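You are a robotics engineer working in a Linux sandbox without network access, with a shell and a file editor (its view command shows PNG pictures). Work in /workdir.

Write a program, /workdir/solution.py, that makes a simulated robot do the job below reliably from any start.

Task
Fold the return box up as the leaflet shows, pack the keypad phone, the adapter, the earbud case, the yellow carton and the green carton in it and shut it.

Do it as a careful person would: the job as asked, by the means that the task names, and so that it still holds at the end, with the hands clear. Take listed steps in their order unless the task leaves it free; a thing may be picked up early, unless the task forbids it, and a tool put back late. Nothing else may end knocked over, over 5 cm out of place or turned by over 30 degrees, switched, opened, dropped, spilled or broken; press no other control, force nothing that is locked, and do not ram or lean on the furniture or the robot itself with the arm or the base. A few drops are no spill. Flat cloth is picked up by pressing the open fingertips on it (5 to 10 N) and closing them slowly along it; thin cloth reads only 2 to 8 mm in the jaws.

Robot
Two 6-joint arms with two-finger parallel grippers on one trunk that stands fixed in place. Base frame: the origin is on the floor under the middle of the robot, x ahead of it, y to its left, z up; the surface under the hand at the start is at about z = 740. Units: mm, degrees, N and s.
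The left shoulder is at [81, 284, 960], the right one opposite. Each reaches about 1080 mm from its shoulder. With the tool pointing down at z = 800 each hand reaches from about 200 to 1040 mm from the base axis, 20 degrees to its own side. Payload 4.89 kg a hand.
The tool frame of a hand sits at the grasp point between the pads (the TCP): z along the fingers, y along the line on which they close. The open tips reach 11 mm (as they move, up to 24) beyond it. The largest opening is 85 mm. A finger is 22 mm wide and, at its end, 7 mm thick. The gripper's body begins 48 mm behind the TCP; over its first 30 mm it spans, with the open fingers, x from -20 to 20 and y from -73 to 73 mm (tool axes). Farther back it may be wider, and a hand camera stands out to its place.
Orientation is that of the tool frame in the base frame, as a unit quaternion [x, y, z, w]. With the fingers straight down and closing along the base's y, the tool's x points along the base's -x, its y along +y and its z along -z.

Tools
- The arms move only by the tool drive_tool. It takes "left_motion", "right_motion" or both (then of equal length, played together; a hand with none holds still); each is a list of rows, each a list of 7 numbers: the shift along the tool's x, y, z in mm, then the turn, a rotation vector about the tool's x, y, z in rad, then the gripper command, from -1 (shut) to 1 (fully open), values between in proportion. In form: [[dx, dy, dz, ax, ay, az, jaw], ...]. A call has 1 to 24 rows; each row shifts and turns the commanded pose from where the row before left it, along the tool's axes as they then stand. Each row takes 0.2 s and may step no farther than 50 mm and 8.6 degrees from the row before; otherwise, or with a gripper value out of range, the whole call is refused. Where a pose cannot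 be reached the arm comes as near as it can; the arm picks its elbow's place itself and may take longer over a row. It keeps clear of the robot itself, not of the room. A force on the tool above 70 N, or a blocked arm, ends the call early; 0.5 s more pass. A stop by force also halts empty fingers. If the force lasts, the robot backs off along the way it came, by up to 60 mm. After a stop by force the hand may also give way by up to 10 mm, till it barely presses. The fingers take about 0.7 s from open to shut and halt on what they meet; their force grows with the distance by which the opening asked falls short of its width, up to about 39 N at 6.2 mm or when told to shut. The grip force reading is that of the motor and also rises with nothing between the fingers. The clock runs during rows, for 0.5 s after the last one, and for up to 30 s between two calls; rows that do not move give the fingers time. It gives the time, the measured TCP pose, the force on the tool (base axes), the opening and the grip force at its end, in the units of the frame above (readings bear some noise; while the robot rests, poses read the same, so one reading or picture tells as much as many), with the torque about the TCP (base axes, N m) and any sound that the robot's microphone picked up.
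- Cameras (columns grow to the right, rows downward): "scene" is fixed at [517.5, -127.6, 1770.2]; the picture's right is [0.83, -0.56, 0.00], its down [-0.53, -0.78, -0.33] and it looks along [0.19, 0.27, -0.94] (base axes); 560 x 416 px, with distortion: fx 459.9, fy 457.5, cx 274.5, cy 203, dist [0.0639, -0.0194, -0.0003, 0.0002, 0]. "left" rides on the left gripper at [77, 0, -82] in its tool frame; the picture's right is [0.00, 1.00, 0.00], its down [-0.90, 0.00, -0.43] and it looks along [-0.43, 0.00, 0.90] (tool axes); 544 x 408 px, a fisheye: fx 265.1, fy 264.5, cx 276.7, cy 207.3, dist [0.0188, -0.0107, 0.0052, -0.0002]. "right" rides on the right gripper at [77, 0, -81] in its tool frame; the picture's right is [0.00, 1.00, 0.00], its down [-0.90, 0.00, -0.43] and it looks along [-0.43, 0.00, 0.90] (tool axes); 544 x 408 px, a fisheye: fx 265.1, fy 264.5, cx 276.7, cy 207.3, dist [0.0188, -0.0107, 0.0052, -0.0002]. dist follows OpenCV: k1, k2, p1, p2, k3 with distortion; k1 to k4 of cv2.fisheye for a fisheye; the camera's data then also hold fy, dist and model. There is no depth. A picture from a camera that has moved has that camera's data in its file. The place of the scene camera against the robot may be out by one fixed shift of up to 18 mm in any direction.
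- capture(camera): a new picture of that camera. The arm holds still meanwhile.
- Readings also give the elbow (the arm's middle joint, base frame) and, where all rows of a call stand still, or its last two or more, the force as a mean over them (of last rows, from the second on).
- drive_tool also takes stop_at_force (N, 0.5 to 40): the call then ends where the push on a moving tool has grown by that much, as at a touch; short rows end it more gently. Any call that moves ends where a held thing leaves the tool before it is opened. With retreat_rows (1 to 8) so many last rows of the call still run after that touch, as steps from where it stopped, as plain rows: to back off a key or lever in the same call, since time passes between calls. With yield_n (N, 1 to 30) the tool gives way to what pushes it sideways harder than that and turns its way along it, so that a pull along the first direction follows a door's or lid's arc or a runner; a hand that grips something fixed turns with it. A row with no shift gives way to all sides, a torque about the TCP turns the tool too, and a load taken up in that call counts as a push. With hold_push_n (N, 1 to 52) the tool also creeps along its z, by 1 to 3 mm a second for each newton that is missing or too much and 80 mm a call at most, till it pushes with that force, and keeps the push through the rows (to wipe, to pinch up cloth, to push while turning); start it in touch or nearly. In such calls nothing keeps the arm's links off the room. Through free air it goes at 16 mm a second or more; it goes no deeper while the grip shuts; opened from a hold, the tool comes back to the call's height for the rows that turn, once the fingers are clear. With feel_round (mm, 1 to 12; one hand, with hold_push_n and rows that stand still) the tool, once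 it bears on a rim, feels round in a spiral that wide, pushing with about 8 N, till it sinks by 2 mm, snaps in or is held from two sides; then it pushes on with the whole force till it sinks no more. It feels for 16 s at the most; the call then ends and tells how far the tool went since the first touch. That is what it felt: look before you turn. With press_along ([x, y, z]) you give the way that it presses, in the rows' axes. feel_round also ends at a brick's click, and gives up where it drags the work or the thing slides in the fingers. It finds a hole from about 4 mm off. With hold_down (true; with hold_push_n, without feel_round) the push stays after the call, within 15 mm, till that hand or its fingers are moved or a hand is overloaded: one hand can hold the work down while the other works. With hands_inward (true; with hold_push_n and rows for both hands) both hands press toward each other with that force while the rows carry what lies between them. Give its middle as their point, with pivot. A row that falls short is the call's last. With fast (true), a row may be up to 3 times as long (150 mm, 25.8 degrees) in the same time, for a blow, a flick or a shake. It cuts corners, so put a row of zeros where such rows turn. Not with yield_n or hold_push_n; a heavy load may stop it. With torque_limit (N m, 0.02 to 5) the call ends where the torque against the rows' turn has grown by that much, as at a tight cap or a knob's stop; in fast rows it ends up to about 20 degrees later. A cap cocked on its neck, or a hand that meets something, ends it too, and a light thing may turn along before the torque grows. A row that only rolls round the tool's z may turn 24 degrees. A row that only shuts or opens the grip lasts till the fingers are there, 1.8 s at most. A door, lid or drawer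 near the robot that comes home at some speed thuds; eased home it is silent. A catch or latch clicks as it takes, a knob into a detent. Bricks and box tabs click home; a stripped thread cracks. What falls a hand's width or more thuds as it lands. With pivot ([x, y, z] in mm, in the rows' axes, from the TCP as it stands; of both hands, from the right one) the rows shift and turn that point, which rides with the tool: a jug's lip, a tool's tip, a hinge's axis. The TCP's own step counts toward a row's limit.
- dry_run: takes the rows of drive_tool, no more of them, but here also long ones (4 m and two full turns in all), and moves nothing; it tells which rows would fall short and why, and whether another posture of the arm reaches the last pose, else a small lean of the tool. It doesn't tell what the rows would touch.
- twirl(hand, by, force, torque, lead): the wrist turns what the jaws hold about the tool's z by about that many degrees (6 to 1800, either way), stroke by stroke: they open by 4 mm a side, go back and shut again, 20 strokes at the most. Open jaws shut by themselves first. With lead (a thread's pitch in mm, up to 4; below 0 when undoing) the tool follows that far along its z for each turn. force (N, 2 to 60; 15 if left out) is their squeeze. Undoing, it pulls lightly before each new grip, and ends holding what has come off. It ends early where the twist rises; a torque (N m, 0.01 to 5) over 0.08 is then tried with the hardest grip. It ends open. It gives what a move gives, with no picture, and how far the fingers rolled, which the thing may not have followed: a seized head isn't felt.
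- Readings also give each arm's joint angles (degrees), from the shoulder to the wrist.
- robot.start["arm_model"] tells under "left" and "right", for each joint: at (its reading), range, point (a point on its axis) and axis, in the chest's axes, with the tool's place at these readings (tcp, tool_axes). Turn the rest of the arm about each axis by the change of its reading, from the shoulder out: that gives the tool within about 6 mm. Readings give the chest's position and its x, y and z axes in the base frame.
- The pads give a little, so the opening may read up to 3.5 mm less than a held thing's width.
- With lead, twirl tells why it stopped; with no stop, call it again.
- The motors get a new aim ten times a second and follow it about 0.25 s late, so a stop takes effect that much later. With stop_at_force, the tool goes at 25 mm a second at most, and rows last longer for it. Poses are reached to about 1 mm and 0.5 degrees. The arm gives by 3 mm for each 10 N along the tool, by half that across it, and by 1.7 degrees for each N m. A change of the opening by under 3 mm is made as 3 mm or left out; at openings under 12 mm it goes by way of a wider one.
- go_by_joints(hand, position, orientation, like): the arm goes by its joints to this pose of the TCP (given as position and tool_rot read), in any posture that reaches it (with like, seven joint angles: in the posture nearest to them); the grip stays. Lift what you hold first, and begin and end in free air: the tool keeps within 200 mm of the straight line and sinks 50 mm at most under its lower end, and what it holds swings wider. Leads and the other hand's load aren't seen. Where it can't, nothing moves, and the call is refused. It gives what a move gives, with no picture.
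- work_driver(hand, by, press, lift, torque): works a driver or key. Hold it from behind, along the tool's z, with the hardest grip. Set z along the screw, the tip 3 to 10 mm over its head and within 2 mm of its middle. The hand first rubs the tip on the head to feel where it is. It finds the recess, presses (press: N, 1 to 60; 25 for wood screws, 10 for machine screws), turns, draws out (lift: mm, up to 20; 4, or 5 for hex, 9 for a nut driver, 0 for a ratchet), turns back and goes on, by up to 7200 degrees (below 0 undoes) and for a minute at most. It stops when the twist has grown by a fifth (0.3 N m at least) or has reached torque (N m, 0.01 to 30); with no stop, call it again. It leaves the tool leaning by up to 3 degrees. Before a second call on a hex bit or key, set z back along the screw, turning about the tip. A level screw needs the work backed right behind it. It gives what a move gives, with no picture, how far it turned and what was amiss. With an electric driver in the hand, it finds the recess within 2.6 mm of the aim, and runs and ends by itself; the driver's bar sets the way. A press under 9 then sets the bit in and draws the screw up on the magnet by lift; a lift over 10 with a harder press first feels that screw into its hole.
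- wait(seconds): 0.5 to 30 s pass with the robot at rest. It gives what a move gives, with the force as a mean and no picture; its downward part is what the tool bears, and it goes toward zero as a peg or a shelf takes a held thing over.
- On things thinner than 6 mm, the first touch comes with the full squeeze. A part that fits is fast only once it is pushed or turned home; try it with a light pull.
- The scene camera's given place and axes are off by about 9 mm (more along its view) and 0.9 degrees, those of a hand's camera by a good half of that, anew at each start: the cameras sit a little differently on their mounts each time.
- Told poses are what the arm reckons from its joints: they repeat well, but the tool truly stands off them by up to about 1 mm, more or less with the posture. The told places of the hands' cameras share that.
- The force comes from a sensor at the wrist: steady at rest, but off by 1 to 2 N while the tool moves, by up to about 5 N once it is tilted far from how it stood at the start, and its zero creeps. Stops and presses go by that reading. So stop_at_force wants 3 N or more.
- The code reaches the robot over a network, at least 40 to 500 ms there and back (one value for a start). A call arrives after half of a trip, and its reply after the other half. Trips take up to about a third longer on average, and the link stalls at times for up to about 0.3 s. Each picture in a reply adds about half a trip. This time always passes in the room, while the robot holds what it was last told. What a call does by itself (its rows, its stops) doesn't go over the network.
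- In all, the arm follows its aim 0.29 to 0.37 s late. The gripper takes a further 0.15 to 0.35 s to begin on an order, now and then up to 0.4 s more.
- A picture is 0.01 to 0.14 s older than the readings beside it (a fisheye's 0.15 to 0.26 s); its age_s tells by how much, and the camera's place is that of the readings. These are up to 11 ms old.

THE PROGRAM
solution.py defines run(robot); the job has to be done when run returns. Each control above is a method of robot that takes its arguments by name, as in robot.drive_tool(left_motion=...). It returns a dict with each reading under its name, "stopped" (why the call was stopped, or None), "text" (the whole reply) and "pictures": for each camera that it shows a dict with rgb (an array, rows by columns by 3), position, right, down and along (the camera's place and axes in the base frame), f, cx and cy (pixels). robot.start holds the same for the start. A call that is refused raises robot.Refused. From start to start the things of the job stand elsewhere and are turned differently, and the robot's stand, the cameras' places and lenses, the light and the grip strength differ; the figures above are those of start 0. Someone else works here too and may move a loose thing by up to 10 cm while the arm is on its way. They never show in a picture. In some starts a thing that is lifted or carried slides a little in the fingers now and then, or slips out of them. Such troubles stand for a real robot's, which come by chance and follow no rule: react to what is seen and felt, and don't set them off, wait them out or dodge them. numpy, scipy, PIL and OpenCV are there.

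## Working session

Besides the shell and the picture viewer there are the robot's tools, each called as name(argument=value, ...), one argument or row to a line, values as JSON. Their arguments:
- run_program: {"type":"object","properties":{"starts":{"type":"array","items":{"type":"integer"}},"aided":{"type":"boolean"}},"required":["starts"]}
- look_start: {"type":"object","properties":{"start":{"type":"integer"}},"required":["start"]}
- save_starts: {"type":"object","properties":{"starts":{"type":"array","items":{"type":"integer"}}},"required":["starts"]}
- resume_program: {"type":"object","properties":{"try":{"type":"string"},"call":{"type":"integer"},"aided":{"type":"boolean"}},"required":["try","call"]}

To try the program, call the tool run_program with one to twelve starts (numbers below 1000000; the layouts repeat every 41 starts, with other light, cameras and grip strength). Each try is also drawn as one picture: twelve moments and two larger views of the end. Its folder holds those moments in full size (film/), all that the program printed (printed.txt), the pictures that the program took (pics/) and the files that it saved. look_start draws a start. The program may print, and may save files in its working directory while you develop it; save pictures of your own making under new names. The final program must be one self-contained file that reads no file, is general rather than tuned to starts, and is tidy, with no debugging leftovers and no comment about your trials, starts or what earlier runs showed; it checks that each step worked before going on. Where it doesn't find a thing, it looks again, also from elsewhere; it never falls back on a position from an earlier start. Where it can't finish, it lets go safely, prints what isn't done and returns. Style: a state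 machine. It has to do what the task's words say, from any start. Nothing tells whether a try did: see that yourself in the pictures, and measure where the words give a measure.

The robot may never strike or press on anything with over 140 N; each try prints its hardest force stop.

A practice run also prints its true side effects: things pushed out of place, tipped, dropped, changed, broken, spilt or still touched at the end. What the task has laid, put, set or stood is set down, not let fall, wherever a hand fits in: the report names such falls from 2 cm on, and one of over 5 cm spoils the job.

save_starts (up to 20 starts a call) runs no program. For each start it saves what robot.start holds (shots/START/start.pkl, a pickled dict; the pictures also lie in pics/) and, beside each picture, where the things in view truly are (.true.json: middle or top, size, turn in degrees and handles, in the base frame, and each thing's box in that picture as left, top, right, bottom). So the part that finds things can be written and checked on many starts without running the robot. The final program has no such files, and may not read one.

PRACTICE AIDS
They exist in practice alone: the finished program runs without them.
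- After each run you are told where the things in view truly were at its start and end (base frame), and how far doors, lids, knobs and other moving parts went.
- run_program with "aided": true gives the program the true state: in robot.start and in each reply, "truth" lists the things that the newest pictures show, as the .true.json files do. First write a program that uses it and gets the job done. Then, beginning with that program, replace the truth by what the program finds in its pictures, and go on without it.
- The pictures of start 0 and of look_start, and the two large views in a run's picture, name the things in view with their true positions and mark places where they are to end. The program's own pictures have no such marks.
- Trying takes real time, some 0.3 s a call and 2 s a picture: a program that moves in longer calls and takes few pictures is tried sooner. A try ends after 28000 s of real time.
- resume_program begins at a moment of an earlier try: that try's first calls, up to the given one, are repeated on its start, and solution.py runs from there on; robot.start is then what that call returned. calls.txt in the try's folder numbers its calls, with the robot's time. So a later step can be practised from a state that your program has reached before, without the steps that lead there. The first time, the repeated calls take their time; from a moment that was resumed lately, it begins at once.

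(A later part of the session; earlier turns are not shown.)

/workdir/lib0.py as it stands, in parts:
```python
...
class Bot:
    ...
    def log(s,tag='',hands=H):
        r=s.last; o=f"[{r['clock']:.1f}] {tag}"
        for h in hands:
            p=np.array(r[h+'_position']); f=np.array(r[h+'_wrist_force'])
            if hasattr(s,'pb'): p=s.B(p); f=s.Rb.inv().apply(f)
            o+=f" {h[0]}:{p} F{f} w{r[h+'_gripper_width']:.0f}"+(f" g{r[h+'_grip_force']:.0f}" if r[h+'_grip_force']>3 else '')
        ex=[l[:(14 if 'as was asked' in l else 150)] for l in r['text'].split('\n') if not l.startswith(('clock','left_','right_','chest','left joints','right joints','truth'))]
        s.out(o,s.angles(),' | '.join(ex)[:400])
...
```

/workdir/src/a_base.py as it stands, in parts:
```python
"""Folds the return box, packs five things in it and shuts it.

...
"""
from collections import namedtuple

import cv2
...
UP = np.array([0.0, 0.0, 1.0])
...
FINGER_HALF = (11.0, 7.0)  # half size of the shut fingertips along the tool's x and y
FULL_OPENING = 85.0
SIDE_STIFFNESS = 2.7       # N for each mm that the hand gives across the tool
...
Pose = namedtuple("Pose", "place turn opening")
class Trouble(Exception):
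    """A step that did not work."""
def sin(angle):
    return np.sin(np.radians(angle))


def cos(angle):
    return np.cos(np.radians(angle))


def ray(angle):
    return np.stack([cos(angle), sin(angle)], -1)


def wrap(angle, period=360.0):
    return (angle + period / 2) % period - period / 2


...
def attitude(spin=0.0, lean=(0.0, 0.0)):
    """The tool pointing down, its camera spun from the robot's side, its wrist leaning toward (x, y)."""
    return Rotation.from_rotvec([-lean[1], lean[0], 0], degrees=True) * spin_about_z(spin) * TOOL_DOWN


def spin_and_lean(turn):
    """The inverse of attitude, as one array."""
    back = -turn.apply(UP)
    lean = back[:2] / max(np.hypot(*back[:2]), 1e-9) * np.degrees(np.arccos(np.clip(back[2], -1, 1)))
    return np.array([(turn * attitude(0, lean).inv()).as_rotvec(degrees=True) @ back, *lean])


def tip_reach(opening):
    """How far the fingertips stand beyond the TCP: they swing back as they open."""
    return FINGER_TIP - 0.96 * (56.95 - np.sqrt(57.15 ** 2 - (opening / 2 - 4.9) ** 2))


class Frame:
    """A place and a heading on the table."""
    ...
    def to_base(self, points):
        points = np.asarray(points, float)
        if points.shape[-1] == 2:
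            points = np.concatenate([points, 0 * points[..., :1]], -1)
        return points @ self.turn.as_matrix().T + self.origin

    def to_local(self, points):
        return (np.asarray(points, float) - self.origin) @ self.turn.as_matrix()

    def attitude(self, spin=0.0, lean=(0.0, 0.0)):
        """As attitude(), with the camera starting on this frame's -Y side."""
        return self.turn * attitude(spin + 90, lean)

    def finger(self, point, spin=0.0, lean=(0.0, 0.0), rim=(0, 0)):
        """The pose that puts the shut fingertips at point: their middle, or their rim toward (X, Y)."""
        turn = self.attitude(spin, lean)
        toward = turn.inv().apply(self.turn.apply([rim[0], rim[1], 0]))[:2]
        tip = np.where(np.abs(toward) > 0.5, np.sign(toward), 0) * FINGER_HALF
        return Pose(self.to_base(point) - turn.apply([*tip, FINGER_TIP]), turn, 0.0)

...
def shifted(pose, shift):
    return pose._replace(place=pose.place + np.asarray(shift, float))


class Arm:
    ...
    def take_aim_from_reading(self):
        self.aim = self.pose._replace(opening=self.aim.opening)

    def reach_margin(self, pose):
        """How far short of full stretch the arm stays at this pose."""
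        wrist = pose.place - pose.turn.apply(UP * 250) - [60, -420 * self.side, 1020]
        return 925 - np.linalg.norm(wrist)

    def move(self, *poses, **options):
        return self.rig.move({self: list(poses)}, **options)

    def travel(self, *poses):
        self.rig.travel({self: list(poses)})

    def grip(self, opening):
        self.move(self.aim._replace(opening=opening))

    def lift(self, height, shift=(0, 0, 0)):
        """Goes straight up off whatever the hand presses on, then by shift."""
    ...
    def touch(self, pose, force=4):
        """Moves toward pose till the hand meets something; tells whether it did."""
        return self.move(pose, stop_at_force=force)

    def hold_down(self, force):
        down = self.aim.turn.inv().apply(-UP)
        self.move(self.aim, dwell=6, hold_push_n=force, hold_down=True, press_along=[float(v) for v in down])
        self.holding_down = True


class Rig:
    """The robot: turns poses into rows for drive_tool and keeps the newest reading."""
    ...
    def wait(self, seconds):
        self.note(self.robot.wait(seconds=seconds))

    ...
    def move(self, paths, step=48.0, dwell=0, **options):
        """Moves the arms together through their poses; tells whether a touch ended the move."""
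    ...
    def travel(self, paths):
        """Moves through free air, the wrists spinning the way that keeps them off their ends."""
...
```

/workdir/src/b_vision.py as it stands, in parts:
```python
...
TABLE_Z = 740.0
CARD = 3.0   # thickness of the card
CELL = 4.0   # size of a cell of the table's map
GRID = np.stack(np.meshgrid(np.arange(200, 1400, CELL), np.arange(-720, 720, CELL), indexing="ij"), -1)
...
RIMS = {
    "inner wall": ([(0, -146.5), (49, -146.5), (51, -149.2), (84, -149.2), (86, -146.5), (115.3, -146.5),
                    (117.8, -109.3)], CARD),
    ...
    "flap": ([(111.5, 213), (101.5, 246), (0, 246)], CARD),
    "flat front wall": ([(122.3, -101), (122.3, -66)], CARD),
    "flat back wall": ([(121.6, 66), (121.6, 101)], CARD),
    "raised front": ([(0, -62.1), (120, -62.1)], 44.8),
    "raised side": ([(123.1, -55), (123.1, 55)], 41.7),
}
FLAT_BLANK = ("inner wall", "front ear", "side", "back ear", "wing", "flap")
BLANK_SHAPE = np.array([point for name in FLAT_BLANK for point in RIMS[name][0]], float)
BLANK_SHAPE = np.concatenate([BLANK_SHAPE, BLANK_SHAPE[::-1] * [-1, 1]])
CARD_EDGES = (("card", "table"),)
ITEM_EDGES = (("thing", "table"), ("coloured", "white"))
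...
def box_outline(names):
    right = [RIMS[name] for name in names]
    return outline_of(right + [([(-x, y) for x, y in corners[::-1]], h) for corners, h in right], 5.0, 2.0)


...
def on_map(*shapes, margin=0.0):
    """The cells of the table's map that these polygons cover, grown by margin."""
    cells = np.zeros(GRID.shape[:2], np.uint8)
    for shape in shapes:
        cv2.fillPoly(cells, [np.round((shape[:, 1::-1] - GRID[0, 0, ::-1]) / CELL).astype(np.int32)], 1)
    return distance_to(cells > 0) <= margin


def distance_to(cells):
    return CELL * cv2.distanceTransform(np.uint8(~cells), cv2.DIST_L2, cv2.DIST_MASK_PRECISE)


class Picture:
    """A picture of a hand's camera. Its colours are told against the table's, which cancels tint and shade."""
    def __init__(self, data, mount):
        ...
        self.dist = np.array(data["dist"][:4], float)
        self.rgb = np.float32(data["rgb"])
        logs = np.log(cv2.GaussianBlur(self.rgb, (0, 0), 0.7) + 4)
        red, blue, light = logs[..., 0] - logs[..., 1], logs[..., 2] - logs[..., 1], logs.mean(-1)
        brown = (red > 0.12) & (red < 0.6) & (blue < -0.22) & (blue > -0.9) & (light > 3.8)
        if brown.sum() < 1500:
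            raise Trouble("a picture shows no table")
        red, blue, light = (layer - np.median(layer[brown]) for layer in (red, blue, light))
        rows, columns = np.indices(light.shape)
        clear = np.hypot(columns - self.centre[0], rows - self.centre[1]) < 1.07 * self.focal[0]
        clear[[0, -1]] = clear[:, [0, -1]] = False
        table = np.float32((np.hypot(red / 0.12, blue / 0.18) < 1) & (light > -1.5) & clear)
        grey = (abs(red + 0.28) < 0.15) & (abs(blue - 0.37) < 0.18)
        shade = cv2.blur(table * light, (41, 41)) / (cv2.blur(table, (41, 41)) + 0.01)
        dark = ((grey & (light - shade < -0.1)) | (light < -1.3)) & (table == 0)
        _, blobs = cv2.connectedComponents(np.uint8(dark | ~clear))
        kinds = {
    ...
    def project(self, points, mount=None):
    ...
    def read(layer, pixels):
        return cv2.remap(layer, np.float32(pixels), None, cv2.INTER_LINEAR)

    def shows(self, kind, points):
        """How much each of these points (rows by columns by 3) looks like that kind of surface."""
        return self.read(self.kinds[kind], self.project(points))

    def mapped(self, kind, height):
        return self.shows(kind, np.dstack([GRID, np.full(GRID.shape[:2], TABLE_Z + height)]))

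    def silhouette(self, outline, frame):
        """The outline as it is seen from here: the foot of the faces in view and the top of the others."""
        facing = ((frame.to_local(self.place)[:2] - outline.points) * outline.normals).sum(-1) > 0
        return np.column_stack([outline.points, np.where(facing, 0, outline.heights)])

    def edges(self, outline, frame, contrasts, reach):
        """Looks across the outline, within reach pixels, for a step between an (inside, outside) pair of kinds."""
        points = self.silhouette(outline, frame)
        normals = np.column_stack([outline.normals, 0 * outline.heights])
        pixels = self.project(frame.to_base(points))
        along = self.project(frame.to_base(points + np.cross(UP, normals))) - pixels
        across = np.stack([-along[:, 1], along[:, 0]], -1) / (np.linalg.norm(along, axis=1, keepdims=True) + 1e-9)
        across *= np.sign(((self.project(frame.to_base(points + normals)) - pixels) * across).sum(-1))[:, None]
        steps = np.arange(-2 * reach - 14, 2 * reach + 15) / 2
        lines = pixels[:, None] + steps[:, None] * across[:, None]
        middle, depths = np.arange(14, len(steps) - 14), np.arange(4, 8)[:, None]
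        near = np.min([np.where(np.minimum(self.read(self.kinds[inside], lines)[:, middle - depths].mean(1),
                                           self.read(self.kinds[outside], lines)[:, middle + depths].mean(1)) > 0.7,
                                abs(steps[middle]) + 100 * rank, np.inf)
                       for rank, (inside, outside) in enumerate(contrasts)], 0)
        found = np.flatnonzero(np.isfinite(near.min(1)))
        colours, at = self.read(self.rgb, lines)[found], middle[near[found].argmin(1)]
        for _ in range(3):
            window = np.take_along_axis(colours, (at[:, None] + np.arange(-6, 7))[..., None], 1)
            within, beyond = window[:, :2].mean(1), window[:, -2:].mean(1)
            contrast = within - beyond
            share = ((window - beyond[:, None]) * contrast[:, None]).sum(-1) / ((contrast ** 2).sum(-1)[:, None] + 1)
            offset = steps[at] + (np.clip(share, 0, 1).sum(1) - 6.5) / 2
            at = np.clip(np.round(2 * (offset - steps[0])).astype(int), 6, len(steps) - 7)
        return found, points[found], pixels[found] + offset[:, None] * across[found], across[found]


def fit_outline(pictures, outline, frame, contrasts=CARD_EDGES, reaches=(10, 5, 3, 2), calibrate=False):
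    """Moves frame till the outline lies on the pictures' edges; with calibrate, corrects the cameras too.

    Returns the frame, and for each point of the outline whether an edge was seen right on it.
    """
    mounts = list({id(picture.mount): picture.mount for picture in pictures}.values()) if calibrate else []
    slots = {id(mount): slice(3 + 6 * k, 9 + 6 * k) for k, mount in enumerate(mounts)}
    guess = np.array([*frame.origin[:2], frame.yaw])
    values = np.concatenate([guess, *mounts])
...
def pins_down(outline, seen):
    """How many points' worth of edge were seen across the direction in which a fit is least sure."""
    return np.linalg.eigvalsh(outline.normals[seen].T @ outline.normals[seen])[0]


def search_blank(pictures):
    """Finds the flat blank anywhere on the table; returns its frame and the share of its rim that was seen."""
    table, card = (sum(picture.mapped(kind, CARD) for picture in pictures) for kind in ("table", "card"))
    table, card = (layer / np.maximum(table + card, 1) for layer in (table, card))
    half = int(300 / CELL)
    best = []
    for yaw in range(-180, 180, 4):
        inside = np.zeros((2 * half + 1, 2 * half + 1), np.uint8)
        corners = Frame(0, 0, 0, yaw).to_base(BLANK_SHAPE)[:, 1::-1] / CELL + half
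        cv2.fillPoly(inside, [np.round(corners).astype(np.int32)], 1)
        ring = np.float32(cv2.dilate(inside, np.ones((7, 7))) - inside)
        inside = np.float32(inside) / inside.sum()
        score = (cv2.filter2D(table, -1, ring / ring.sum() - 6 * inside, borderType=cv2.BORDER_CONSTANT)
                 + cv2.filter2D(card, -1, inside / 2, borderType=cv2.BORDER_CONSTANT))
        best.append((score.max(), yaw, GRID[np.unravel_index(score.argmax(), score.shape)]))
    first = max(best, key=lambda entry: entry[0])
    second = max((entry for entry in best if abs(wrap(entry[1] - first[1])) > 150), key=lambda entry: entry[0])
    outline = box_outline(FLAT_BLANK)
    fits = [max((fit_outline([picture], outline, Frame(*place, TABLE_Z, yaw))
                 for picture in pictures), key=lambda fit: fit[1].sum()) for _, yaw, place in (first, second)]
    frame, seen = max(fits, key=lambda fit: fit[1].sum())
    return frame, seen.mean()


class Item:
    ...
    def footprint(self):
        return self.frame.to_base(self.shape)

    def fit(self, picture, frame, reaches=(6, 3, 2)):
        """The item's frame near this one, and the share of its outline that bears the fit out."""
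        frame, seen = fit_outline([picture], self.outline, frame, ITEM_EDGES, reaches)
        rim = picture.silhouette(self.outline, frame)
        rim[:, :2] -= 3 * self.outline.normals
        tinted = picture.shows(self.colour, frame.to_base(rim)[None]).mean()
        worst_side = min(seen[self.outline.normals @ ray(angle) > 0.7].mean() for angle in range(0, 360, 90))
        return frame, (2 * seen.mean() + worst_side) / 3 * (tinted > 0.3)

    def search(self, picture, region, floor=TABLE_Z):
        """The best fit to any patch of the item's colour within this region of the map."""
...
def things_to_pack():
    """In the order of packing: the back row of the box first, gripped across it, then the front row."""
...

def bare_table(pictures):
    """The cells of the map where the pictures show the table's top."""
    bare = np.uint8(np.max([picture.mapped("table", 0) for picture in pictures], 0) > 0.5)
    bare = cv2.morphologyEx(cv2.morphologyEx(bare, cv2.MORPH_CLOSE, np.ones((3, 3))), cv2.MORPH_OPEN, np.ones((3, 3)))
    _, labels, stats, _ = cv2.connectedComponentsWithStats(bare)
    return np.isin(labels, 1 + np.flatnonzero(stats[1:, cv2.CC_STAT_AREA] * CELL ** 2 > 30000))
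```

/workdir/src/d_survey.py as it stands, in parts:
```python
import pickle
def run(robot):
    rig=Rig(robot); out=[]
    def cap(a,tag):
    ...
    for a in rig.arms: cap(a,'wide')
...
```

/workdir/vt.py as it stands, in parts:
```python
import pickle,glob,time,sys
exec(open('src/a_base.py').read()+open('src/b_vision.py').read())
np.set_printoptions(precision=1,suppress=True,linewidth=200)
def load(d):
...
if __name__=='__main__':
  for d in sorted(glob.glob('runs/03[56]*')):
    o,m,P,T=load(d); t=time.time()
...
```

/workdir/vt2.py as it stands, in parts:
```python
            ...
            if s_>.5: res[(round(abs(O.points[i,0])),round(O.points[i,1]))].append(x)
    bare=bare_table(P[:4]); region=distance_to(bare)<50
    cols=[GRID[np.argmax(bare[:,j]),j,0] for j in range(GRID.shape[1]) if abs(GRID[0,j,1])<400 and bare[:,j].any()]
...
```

View /workdir/v/a.png

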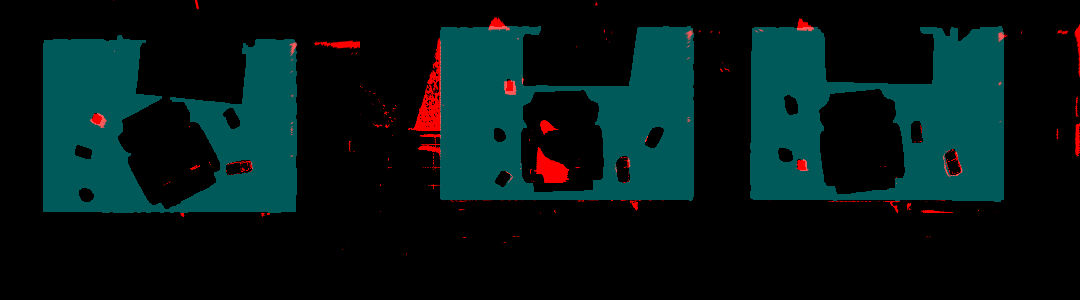

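```bash
cd /workdir && python - <<'E'
s=open('src/b_vision.py').read()
s=s.replace("rim[:, :2] -= 3 * self","rim[:, :2] -= 5 * self").replace("tinted > 0.3","tinted > 0.25")
s=s.replace("        rows, columns = np.indices","        self.tones = np.float32(np.dstack([100 * red, 70 * blue, 12 * light]))\n        rows, columns = np.indices")
s=s.replace("        colours, at = self.read(self.rgb, lines)[found], middle[near[found].argmin(1)]","        colours = self.read(self.rgb if contrasts is CARD_EDGES else self.tones, lines)[found]\n        at = middle[near[found].argmin(1)]")
open('src/b_vision.py','w').write(s)
E
python vt3.py; python vt2.py | tail -5
python - <<'E'
from vt import *
from collections import defaultdict
O=box_outline(FLAT_BLANK); R=defaultdict(list)
for d in sorted(glob.glob('runs/03[56]*')):
    if '32' in d[8:]: continue
    o,m,P,T=load(d); f,s=search_blank(P[:4]); g,seen=fit_outline(P,O,f,CARD_EDGES,(14,8,4,2,2),calibrate=True)
    for it in things_to_pack():
        tr=T[it.name]; f0=Frame(*tr['centre'][:2],740,tr['yaw'])
        for p in P:
            if np.hypot(*(p.place-f0.origin)[:2])>260: continue
            found,pts,pix,ac=p.edges(it.outline,f0,ITEM_EDGES,4)
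            if len(found)<.8*len(it.outline.points): continue
            n=it.outline.normals[found]; P0=p.project(f0.to_base(pts))
            miss=((pix-P0)*ac).sum(-1)/((p.project(f0.to_base(pts+np.c_[n,0*found]))-P0)*ac).sum(-1)
            for nm,sel in (('x',abs(n[:,0])>.99),('y',abs(n[:,1])>.99),('c',abs(n).max(1)<.9),('top',pts[:,2]>0),('foot',pts[:,2]==0)):
                if sel.any(): R[it.name,nm].append(np.median(miss[sel]))
for k,v in R.items(): print(k,len(v),'%.1f'%np.mean(v),end='; ')
E
```

```text
runs/035_start0 adapter [np.float64(0.6538461538461539), np.float64(0.40277777777777773), np.float64(0.375), np.float64(0.5265151515151515)]
runs/035_start0 earbud case [np.float64(0.4583333333333333), np.float64(0.375)]
runs/036_start13 adapter [np.float64(0.4305555555555556), np.float64(0.4166666666666667), np.float64(0.4583333333333333), np.float64(0.49873737373737376)]
runs/036_start19 keypad phone [np.float64(0.5666666666666667), np.float64(0.44166666666666665)]
runs/036_start19 adapter [np.float64(0.6186868686868686), np.float64(0.2916666666666667), np.float64(0.5265151515151515), np.float64(0.4166666666666667)]
runs/036_start2 keypad phone [np.float64(0.5666666666666667), np.float64(0.5583333333333333)]
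runs/036_start2 yellow carton [np.float64(0.7084398976982097)]
runs/036_start2 adapter [np.float64(0.3194444444444445), np.float64(0.4444444444444444), np.float64(0.4444444444444444), np.float64(0.7424242424242425)]
runs/036_start23 adapter [np.float64(0.4166666666666667), np.float64(0.3194444444444445), np.float64(0.6401515151515151)]
runs/036_start30 yellow carton [np.float64(0.6390374331550802)]
runs/036_start30 adapter [np.float64(0.662878787878788), np.float64(0.712121212121212)]
runs/036_start30 earbud case [np.float64(0.4791666666666667), np.float64(0.6898148148148149), np.float64(0.3125)]
runs/036_start5 keypad phone [np.float64(0.7422413793103448), np.float64(0.5719696969696969)]
runs/036_start5 adapter [np.float64(0.5025252525252525), np.float64(0.4684343434343434), np.float64(0.4305555555555556), np.float64(0.4615384615384615)]
runs/036_start6 keypad phone [np.float64(0.425), np.float64(0.5583333333333333), np.float64(0.5666666666666667)]
runs/036_start6 adapter [np.float64(0.4679487179487179), np.float64(0.3888888888888889), np.float64(0.3888888888888889)]
runs/036_start6 earbud case [np.float64(0.4583333333333333), np.float64(0.3541666666666667), np.float64(0.4583333333333333)]
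11
keypad phone good 38 [41.1 53.7 57.5] bad scores [26.7 29.2 42.5] err [1.6 3.5 4.1] [0.7 1.1 2. ]
yellow carton good 52 [34.6 63.6 86. ] bad scores [66.  87.9 87.9] err [ 1.9  3.7 11.2] [1.1 4.4 5.4]
green carton good 63 [ 33.8  88.9 100. ] bad scores [19.  96.8] err [1.8 3.6 9.6] [0.4 1.1 7.1]
adapter good 17 [40.8 45.8 58.2] bad scores [64.  65.4 66.3 70.7 74.2] err [  2.4 515.9 616.5] [ 5.8 18.5 29.2]
earbud case good 38 [30.9 38.4 50.9] bad scores [47.9 47.9 51.6 59.5 88.4] err [1.4 2.6 4.1] [ 2.4  6.  10.3]
('keypad phone', 'x') 17 -0.5; ('keypad phone', 'y') 17 -0.6; ('keypad phone', 'top') 17 0.0; ('keypad phone', 'foot') 17 -1.5; ('yellow carton', 'x') 9 0.4; ('yellow carton', 'y') 9 0.3; ('yellow carton', 'top') 9 0.7; ('yellow carton', 'foot') 9 0.6; ('green carton', 'x') 24 -0.4; ('green carton', 'y') 24 -0.5; ('green carton', 'top') 24 0.2; ('green carton', 'foot') 23 -1.0; ('earbud case', 'x') 21 1.2; ('earbud case', 'y') 21 1.4; ('earbud case', 'c') 21 1.6; ('earbud case', 'top') 21 2.6; ('earbud case', 'foot') 20 0.3; ('adapter', 'x') 20 -2.1; ('adapter', 'y') 20 -2.0; ('adapter', 'top') 20 -1.3; ('adapter', 'foot') 19 -4.0; 
```

```bash
cd /workdir && python - <<'E'
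s=open('src/b_vision.py').read()
s=s.replace("        self.tones = np.float32(np.dstack([100 * red, 70 * blue, 12 * light]))\n","")
s=s.replace("        colours = self.read(self.rgb if contrasts is CARD_EDGES else self.tones, lines)[found]\n        at = middle[near[found].argmin(1)]","        colours, at = self.read(self.rgb, lines)[found], middle[near[found].argmin(1)]")
open('src/b_vision.py','w').write(s)
E
for n in 017 018 019 020 021 022 023 024 025 026 027 028 029 030 031 032 033; do d=$(ls -d runs/${n}_*); if grep -q -E "click" $d/log.txt 2>/dev/null || [ $n -ge 029 ]; then echo "== $d"; awk '/^def run\(/{f=1} f' $d/solution.py | tail -n +3 | cut -c1-220; fi; done
```

```text
== runs/023_start21
    h='right'
    Q=lambda z:P((55,-52,z),y=(0,-1,0),jaw=-1,tip=(0,0,24))
    b.go('above',right=[Q(70),Q(52)])
    b.go('touch',right=Q(35),stop_at_force=4)
    for z in (44,42,40,38,36):
        r=b.go(f'press{z}',right=Q(z))
    print(r['text'][:1500])
    b.go('up',right=Q(70))
    b.cap('right')
== runs/029_start21
    Q=lambda p,dz=0:b.P((x,p[0],p[1]+dz),z=(-.35,0,-.93),jaw=-1,tip=(11,-7,24))
    for a,l in ((88,62),(85,70),(82,78),(82,82),(82,86),(85,86),(88,86),(90,87),(90,89),(90,91),(90,93)):
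        b.go(f'push{a},{l}',**{h:[Q(lidpt(a,l,87))]})
        if b.last['right_wrist_force'][2]>20: break
    b.cap('scene'); b.cap('right')
    b.go('dwell',**{h:b.cmd[h]},hold=20)
    for i in range(4): b.go('up',**{h:b.rel(h,[0,1,5])})
    b.cap('scene'); b.cap('right')
== runs/030_start21
    horn(b)
    b.go('mv',right=b.P((100,100,180),jaw=-1,tip=(0,0,24)))
    shut(b)
== runs/031_start21
    press_at(b,'right',15,150,tilt=30,force=50)
    fold_flat(b,'left',(-65,212.6),(0,1),33.4,20,cam=-1,top=108,dwell=0)
    b.cap('scene'); b.boxframe()
    fold_flat(b,'left',(-117.1,165),(-1,0),32.9,11)
    b.cap('scene'); b.boxframe()
    press_at(b,'left',-45,145,tilt=20); unhold(b,1)
    fold_flat(b,'right',(117.1,165),(1,0),32.9,11)
    unhold(b,-1); b.cap('scene'); b.boxframe()
    top_hold(b,'left',-50)
    back_up(b)
    b.cap('scene'); b.boxframe()
    b.go('mv',right=b.P((100,100,190),jaw=-1,tip=(0,0,24)))
    shut(b)
== runs/032_start21
    unhold(b,-1)
    top_hold(b,'left',-20,tilt=42)
    b.go('mv',right=b.P((100,100,190),jaw=-1,tip=(0,0,24)))
    shut(b)
== runs/033_start21
    shut2(b)
```

```bash
cd /workdir && for n in 020 021 022 ; do d=$(ls -d runs/${n}_*); echo "== $d"; head -3 $d/calls.txt | cut -c1-150; awk '/^def run\(/{f=1} f' $d/solution.py | tail -n +2 | cut -c1-200; done; tail -22 runs/022_*/log.txt | cut -c1-170; head -8 runs/023_*/log.txt | cut -c1-200;  cat runs/033_*/log.txt | cut -c1-150
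```

```text
== runs/020_start21
1 0.2 s capture
2 4.8 s drive_tool
3 6.4 s drive_tool
    b=Bot(robot); b.cap('scene'); b.boxframe(); P=b.P
    ear(b,-1,-1); ear(b,-1,1,dwell=10)
    hold1(b,-1,x=55); unhold(b,1)
    ear(b,1,1,dwell=10); ear(b,1,-1); b.cap('scene'); b.boxframe()
    front_side(b); b.cap('scene'); b.boxframe()
    roll(b,x=40); b.cap('scene')
== runs/021_start21
1 0.2 s capture
2 4.8 s drive_tool
3 6.4 s drive_tool
    b=Bot(robot); b.cap('scene'); b.boxframe(); P=b.P
    ear(b,-1,-1,z=6,dwell=3); ear(b,-1,1,z=6,dwell=10)
    hold1(b,-1,x=55); unhold(b,1)
    ear(b,1,1,z=6,dwell=10); ear(b,1,-1,z=6,dwell=3); b.cap('scene'); b.boxframe()
    front_side(b); b.cap('scene'); b.boxframe()
    roll(b,x=40); b.cap('scene')
== runs/022_start21
1 0.2 s capture
2 4.8 s drive_tool
3 6.4 s drive_tool
    b=Bot(robot); b.cap('scene'); b.boxframe(); P=b.P
    h='right'; T=lambda lo,up:two(b,h,40,lo,up)
    b.go('low',**{h:[T((-62.6,20),(-34,20)),T((-62.6,12),(-34,12)),T((-62.6,5),(-34,5))]},step=4)
    for w in (22,17,13,9):
        b.go(f'close{w}',**{h:T((-62.6,5),(-62.6+w,5))},hold=2)
    b.go('pinch',**{h:b.cmd[h]+(-1,)},hold=4)
    b.cap('scene'); b.cap(h)
    b.go('open',**{h:b.cmd[h]+(-.3,)})
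    b.go('up',**{h:b.rel(h,[0,0,80])})
   cap scene FW=90 IW=32 LBE=89 LFE=91 LS=91 RFE=90 RS=91 WT=98 b0,0,-89
[143.4] low r:[39.8 -47.9 28.8] F[0.7 1.2 9.1] w30 IW=55 LFE=90 WT=99 b0,0,-89 
[144.9] close22 r:[39.6 -50.1 27.0] F[-2.2 7.3 4.0] w25 g7 FW=88 IW=59 WT=98 b0,0,-89 
[147.1] close17 r:[39.7 -51.7 26.8] F[-2.9 10.8 3.0] w22 g16 IW=73 WT=89 b0,0,-89 
[148.7] close13 r:[39.6 -54.1 27.2] F[-1.6 9.2 3.6] w18 g17 IW=90 WT=78 b0,0,-89 
[150.9] close9 r:[39.5 -56.5 27.3] F[-3.1 8.6 3.5] w13 g12 FW=89 IW=104 WT=71 b0,0,-89 
[153.2] pinch r:[39.6 -57.8 27.2] F[-1.8 3.9 5.3] w9 g24 FW=90 IW=109 WT=72 b0,0,-89 
   cap scene  b0,0,-89
   cap right  b0,0,-89
   resync right [0.5 0.1 -2.2]
[156.3] open r:[39.9 -57.6 27.0] F[-0.0 -0.4 0.2] w30 IW=102 WT=76 b1,-0,-89 
   resync right [-2.1 -0.2 -3.5]
[157.6] up r:[40.1 -59.7 103.5] F[0.3 0.1 0.2] w30 FW=89 IW=101 WT=77 b1,-0,-89 
   cap scene FW=89 IW=101 LBE=89 LS=91 RBE=90 RFE=90 RS=91 WT=77 b0,0,-89
[159.3] above r:[54.8 -52.2 76.0] F[0.0 0.0 -0.1] w0 g22 WT=78 b0,0,-89 
[160.8] touch r:[55.4 -52.5 68.8] F[0.2 0.3 0.6] w0 g21 IW=98 WT=81 b0,0,-89 heard: click, click | stopped in row
[162.0] press44 r:[54.7 -52.2 68.8] F[0.7 -0.2 1.0] w0 g21  b0,0,-89 
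[163.1] press42 r:[54.7 -52.2 68.4] F[-0.0 -1.0 4.0] w0 g22  b0,0,-89 
[164.2] press40 r:[54.9 -51.9 68.2] F[0.2 -1.6 7.3] w0 g22  b0,0,-89 
[165.4] press38 r:[54.8 -51.9 67.9] F[1.3 -1.1 11.9] w0 g22  b0,0,-89 
[166.5] press36 r:[54.6 -51.7 67.6] F[2.0 -1.6 13.7] w0 g22 FW=90 IW=97 WT=82 b0,0,-89 
   cap scene BW=91 FW=91 LLW=98 LS=91 L=58 LF=48 RBE=90 RLW=92 WT=82 b0,0,-89
[294.2] slide r:[7.2 41.1 82.9] F[-0.2 -1.0 3.4] w0 g24 LBE=90 L=62 b0,0,-89 
   resync left [1.5 0.4 -7.1]
[295.5] off l:[-20.1 -116.9 76.6] F[-0.5 -0.9 1.2] w0 g23 FW=89 L=61 b0,0,-89 
[296.7] down r:[7.5 40.6 79.2] F[-1.5 0.9 3.6] w0 g24 L=66 b0,0,-89 
   cap scene  b0,0,-89
   cap left  b0,0,-89
[299.7] pre l:[-2.9 -98.2 84.5] F[0.0 0.8 -0.9] w0 g23 L=67 b0,0,-89 
[300.8] tuck l:[-3.4 -81.8 84.9] F[-0.9 -2.6 -1.5] w0 g19 BW=90 L=66 LF=55 b1,-0,-89 
[301.9] tuck l:[-3.3 -75.9 77.0] F[0.2 -2.9 -0.6] w0 g19 LF=72 b1,-0,-89 
[303.1] tuck l:[-3.2 -69.3 72.7] F[-0.6 -3.6 -0.6] w0 g19 LF=85 b1,-0,-89 
[304.2] tuck l:[-3.1 -64.3 70.9] F[0.3 -3.9 -0.8] w0 g19 LF=94 b1,-0,-89 
[305.3] tuck l:[-3.2 -56.8 71.3] F[-0.5 -4.2 -1.0] w0 g19 BW=89 L=65 LF=108 b1,-0,-89 
   cap scene  b1,-0,-89
   cap left  b1,-0,-89
[307.2] down r:[7.8 41.9 80.3] F[1.2 2.8 11.1] w0 g23 IW=96 b1,-0,-89 
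[308.3] down r:[7.7 41.5 75.7] F[1.1 2.6 10.5] w0 g23 BW=88 LBE=89 L=73 LF=109 b1,-0,-89 
[309.5] down r:[7.7 42.3 73.2] F[1.2 4.1 12.9] w0 g23 BW=86 L=79 LF=107 b1,-0,-89 
[310.6] down r:[7.7 42.3 71.8] F[-0.3 2.9 17.4] w0 g23 L=82 LF=105 RBE=89 b0,0,-89 
[311.7] down r:[7.9 42.9 70.7] F[-0.2 1.3 24.3] w0 g23 L=84 LF=103 b0,0,-89 tilt1 
[313.4] off l:[-102.8 -116.4 132.3] F[0.2 1.3 -1.7] w0 g23 BW=87 L=96 LF=83 WT=83 b0,1,-89 
[314.6] up r:[7.2 39.9 68.6] F[-0.5 -0.3 -0.5] w0 g23  b0,1,-89 
[315.7] up r:[7.2 40.0 78.7] F[-0.3 -0.6 -1.0] w0 g24  b0,1,-89 
[316.8] up r:[7.2 39.8 108.6] F[-0.4 -0.5 -0.8] w0 g23  b0,1,-89 
[318.1] over r:[7.9 -12.8 99.4] F[0.1 -0.6 -0.2] w0 g24 RS=91 b0,1,-89 
[319.2] push r:[7.1 -17.1 83.9] F[-0.6 -0.3 0.1] w0 g24  b0,1,-89 
[320.4] push r:[7.9 -18.6 75.8] F[-0.0 -1.2 -0.4] w0 g23  b0,1,-89 
[321.5] push r:[7.8 -18.3 68.1] F[-0.6 -0.3 -0.4] w0 g24  b0,1,-89 
[322.6] push r:[7.8 -18.3 63.6] F[-0.7 -0.5 -0.3] w0 g23  b0,1,-89 
[323.7] push r:[7.8 -18.4 62.3] F[-0.0 -2.1 7.6] w0 g23  b0,1,-89 
[325.2] up r:[7.6 -18.3 158.4] F[-0.3 -0.5 -0.8] w0 g23 LLW=97 b0,1,-89 
   cap scene  b0,1,-89
   cap right  b0,1,-89
```

```bash
cd /workdir && cat > src/c_fold.py <<'E'


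# --------------------------------------------------------------------------------------------- folding

def wall_point(wall, top, inner, distance, push=0.0):
    """(Y, z) on the inner wall's outer face, or push deep in it, for these angles of the three front creases."""
    links = ((41.1, wall), (6.7, wall + top), (distance, wall + top + inner), (1.5 - push, wall + top + inner - 90))
    return [-60.6, 1.5] + sum(length * ray(angle) for length, angle in links) * [-1, 1]


def lid_point(back, lid, distance):
    """(Y, z) on the lid's outer face for these angles of the two back creases."""
    return [60.6, 1.5] + 41 * ray(back) + distance * ray(back + lid) + 1.5 * ray(back + lid - 90)


def height_over(arm, pose):
    return arm.pose.place[2] - pose.place[2]


def bear_on(arm, pose_at, height, force):
    """Sets the fingertips on card that lies at this height, and keeps pressing; pose_at takes their height."""
    arm.travel(pose_at(max(height + 50, 90)))
    arm.move(pose_at(height + 21))
    if not arm.touch(pose_at(height - 10)) or abs(height_over(arm, pose_at(height))) > 8:
        raise Trouble("the card isn't where it should be held")
    arm.hold_down(force)


def hold_flat(arm, box, y):
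    """Holds the blank on the table, the wrist leaning out of the other hand's way."""
    bear_on(arm, lambda z: box.finger((52 * arm.side, y, z), 0, (20 * arm.side, 0), (arm.side, 0)), CARD, 38)


def hold_front_wall(arm, box):
    bear_on(arm, lambda z: box.finger((20 * arm.side, -52, z), 0, (0, -42), (0, 1)), 50, 20)


def catch_edge(arm, pose_at, edge, force):
    """Presses the side of a fingertip on the cut edge of a flat panel, so that friction can lift the panel.

    pose_at takes the finger's distance out and its height. Returns both as they are then, or None if
    there is no edge to be felt.
    """
    arm.travel(pose_at(edge + 7, 70))
    arm.move(pose_at(edge + 7, 22))
    floor = height_over(arm, pose_at(edge, 0)) if arm.touch(pose_at(edge + 7, -4), 3) else -1.0
    if floor > 2.5:
        raise Trouble("something lies beside the blank's edge")
    outward, unloaded = pose_at(1, 0).place - pose_at(0, 0).place, arm.force
    arm.move(pose_at(edge + 7, floor - 0.6), pose_at(edge + 2, floor - 0.6), step=3)
    for depth in force / SIDE_STIFFNESS + 0.3 + np.arange(0, 9, 2):
        arm.move(pose_at(edge - depth, floor - 0.6), step=3)
        if (arm.force - unloaded) @ outward > force - 2:
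            return edge - depth, floor
    return None


def fold_over(arm, box, hinge, y, length, force, last):
    """Turns a side wall or wing from flat over to the angle last; returns the finger's pose for any angle."""
    def pose_at(out, z):
        return box.finger((arm.side * (hinge + out), y, z), 90 * arm.side, rim=(-arm.side, 0))

    def arc(angle):
        if angle > 90:
            out, z = (length - 6) * ray(angle) + 1.5 * ray(angle - 90)
            return pose_at(out, floor + 1.5 + z)
        preload = (length - reach) * np.interp(angle, [0, 30, 60], [1, 0.9, 0])
        return pose_at(length * cos(angle) + 1.5 * sin(angle) - preload,
                       floor + min(length * (sin(angle) - angle / 320) - 0.5, 0.75 * length))

    caught = catch_edge(arm, pose_at, length, force)
    if not caught:
        raise Trouble("a panel's edge can't be felt")
    reach, floor = caught
    angles = (0, 2, 5, 8, 12, 16, 22, 30, 40, 50, 60, 75, 90, 105, 120, 135, 150, 160)
    arm.move(*[arc(angle) for angle in angles if angle < last], arc(last))
    return arc


def crease_side(arm, box):
    """Presses the side wall far over, since it springs back by nearly half."""
    arc = fold_over(arm, box, 121.6, 0, 40.2, 9, 145)
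    arm.hold_down(22)
    arm.rig.wait(3)
    arm.take_aim_from_reading()
    arm.holding_down = False
    arm.move(arc(135), arc(120), arc(100), shifted(arc(90), UP * 20), shifted(arc(60), UP * 35))


def crease_wing(arm, box):
    arc = fold_over(arm, box, 117.1, 162, 32.9, 11, 178)
    arm.move(arm.aim, dwell=15)
    arm.move(arc(150), arc(135), arc(120), arc(100), shifted(arc(80), UP * 25), shifted(arc(80), UP * 45))


def crease_ear(arm, box, end):
    """Sweeps the front (end -1) or back (end 1) ear of a standing side wall in and far round."""
    def pose_at(angle, z):
        normal = ray(angle)
        place = [121.6, 57.2] + 33 * ray(angle + 90) + normal * (1.4 + abs(normal) @ FINGER_HALF)
        return box.finger((*place * [arm.side, end], z), 90 * arm.side)

    arm.travel(pose_at(-75, 60))
    arm.move(*[pose_at(angle, 22 if angle < 0 else 6) for angle in (*range(-75, 151, 15), 158)],
             dwell=10 if end > 0 else 3)
    arm.move(*[pose_at(angle, 6) for angle in (140, 120, 100, 80, 70)], pose_at(70, 60))


def lift_by_edge(arm, pose_at, edge, force, angles, back):
    """Lifts a panel by its side edge; pose_at takes the distance out, the table's height and the angle.

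    Tells whether there was a flat panel to lift.
    """
    caught = catch_edge(arm, lambda out, z: pose_at(out, z, 0), edge, force)
    if not caught:
        arm.lift(70)
        return False
    reach, floor = caught
    arm.move(*[pose_at(reach, floor - 0.5, angle) for angle in angles])
    kept = arm.force @ (pose_at(1, 0, 0).place - pose_at(0, 0, 0).place) > force / 3
    arm.move(*[pose_at(reach, floor - 0.5, angle) for angle in back], pose_at(edge + 12, floor + 5, back[-1]),
             pose_at(edge + 12, floor + 45, back[-1]))
    if not kept:
        raise Trouble("a panel slipped off the finger")
    return True


def lift_front_wall(arm, box):
    """Creases the front wall, so that it stays high enough for a finger to get under it."""
    def pose_at(out, floor, angle):
        bend = np.interp(angle, [0, 10, 25, 55], [0, 2.5, 5, 6])
        y, z = wall_point(angle, bend, bend, 21)
        return box.finger((arm.side * out, y, floor + z), 90 * arm.side, rim=(-arm.side, 1))

    return lift_by_edge(arm, pose_at, 116.8, 12, (1, 3, 5, 8, 12, 16, 20, 25, 30, 37, 45, 52, 60, 68, 76, 82, 88),
                        (80, 70, 60, 50))


def crease_flap(arm, box):
    """Creases the flap only lightly: it holds the lid shut by springing against the front wall."""
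    def pose_at(out, floor, angle):
        y, z = 24 * ray(angle) + 1.5 * ray(angle - 90)
        return box.finger((arm.side * out, 212.6 + y, floor + 1.5 + z), 90 * arm.side, (0, -20), (-arm.side, -1))

    return lift_by_edge(arm, pose_at, 104.3, 14, (2, 5, 9, 14, 20, 28, 38, 50, 62, 75, 88, 100, 108), (90, 75, 60))


def roll_front_wall(arm, box):
    """One finger stands the front wall up, the other rolls the inner wall over the ears; then they pinch both."""
    def jaws(front, rear):
        return box.jaws(40 * arm.side, front, rear, arm.side)

    def push(wall, top, inner, opening, depth=0):
        lower = np.interp(wall + top + inner, [125, 145], [1, 0])
        rear = wall_point(wall, top, inner, 27 + 3 * lower, depth) - 7 * lower * ray(45)
        return jaws(rear - opening * ray(45), rear)

    def roll(wall, top, inner):
        return jaws((-62.6 - 18.5 * sin(90 - max(wall, 87)), 20), wall_point(wall, top, inner, 27, 3))

    arm.travel(jaws((-165, 70), (-155, 80)))
    arm.move(push(20, 0, 0, 14))
    arm.move(*[push(*stage) for stage in ((40, 0, 0, 14), (55, 3, 2, 18), (70, 6, 4, 24), (85, 8, 7, 30, 1),
                                          (90, 20, 10, 36, 2), (90, 35, 12, 38, 2), (89, 50, 12, 40, 2))])
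    for stage in ((85, 65, 12), (83, 84, 12), (83, 90, 18), (85, 90, 30), (86, 90, 42), (87, 90, 52)):
        arm.move(roll(*stage))
    arm.move(*[jaws((-62.6, z), (-34, z)) for z in (20, 12, 5)], step=4)
    for opening in (22, 17, 13, 9):
        arm.move(jaws((-62.6, 5), (opening - 62.6, 5)), dwell=2)
    arm.move(arm.aim._replace(opening=0), dwell=4)
    arm.grip(30)
    arm.move(shifted(arm.aim, UP * 65))


def seat_tabs(arm, box, x):
    """Presses the top of the rolled wall, which drives its tabs into their slots."""
    def pose_at(z):
        return box.finger((x, -52, z), 90 * arm.side)

    arm.travel(pose_at(70))
    arm.move(pose_at(56))
    if arm.touch(pose_at(38)) and arm.rig.clicks < 2:
        arm.move(shifted(arm.aim, -7 * UP), step=2)
    arm.move(pose_at(70))


def raise_back_wall(arm, box):
    """Takes the lid by its wing and swings it up, which creases the back wall; it then stays half raised."""
    def pose_at(angle, opening, above=0):
        y, z = [60.6, 1.5] + 107.4 * ray(angle) + 20.5 * ray(angle + 90)
        turn = box.attitude(0, (0, -8 - angle * 52 / 90))
        return Pose(box.to_base((116 * arm.side, y, z + above)) - turn.apply(UP * 12), turn, opening)

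    arm.travel(pose_at(0, 30, 60))
    if arm.touch(pose_at(0, 30), 6):
        raise Trouble("the wing isn't standing where it should")
    arm.grip(0)
    if not 1 < arm.width < 7:
        raise Trouble("the wing isn't in the fingers")
    arm.move(*[pose_at(angle, 0) for angle in (5, *range(10, 91, 10))], dwell=10)
    kept = arm.width > 1
    arm.move(*[pose_at(angle, 0) for angle in (80, 70, 60)])
    arm.grip(26)
    arm.move(*[shifted(arm.aim, box.turn.apply([0, -30, z])) for z in (40, 90)])
    if not kept:
        raise Trouble("the wing slipped out of the fingers")


def lid_finger(box, point, x=5, lean=(22, 0)):
    return box.finger((x, *point), 0, lean, (1, -1))


def swing_lid(arm, box):
    """Pushes the lid over from behind till it hangs two thirds shut, then keeps it there from near its hinge."""
    arm.travel(lid_finger(box, (100, 190), 40, (28, 0)))
    arm.move(*[lid_finger(box, point, 40, (28, 0)) for point in ((185, 170), (185, 85))])
    arm.move(*[lid_finger(box, lid_point(back, 0, 111) - [0, 15], x, (lean, 0))
               for back, x, lean in ((55, 40, 28), (65, 30, 26), (75, 20, 24), (85, 10, 22))])
    arm.move(*[lid_finger(box, lid_point(90, lid, distance))
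               for lid, distance in ((0, 95), (10, 90), (20, 85), (30, 80), (40, 80), (50, 80), (60, 80))])
    arm.move(lid_finger(box, lid_point(90, 60, 60) - [0, 1], lean=(22, 5)),
             lid_finger(box, lid_point(90, 62, 40) - [0, 3], lean=(22, 12)))


def tuck_flap(left, right, box):
    """The left finger bends the flap in behind the front wall while the right one lowers the lid."""
    def tucking(y, z):
        return box.finger((0, y, z), 0, (-23, -4), (-1, 1))

    def lowering(depth):
        return lid_finger(box, lid_point(90, 67, 40) - [0, depth], lean=(22, 12))

    left.take_aim_from_reading()
    left.holding_down = False
    left.move(*[shifted(left.aim, box.turn.apply(shift)) for shift in ([0, -15, 15], [0, -40, 25])])
    right.move(lowering(3))
    left.travel(tucking(-85, 61))
    left.move(*[tucking(*point) for point in ((-68, 61), (-62, 54), (-56, 49), (-50, 48), (-43, 48))], step=5)
    right.move(lowering(6), lowering(10), lowering(14), step=2)
    right.take_aim_from_reading()
    left.move(*[shifted(left.aim, box.turn.apply(shift)) for shift in ([0, -30, 10], [-100, -60, 60])])
    right.move(shifted(right.aim, UP * 10), shifted(right.aim, UP * 45), step=10)


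def lid_height(arm, box):
    """Feels how high the front of the lid stands."""
    arm.travel(box.finger((0, -30, 95)))
    if not arm.touch(box.finger((0, -30, 30)), 3):
        raise Trouble("there is no lid over the box")
    return height_over(arm, box.finger((0, -30, 0)))
E
cat > src/d_job.py <<'E'


# --------------------------------------------------------------------------------------------- the job

BLANK_MIDDLE = (0, 48)
WORK_ZONE = np.array([(-200, -170), (200, -170), (200, 262), (-200, 262)])  # where the fingers work on the box
TRAY = np.array([(-124, -63), (124, -63), (124, 62), (-124, 62)])
RAISED_LID = np.array([(-122, 75), (122, 75), (122, 195), (-122, 195)])
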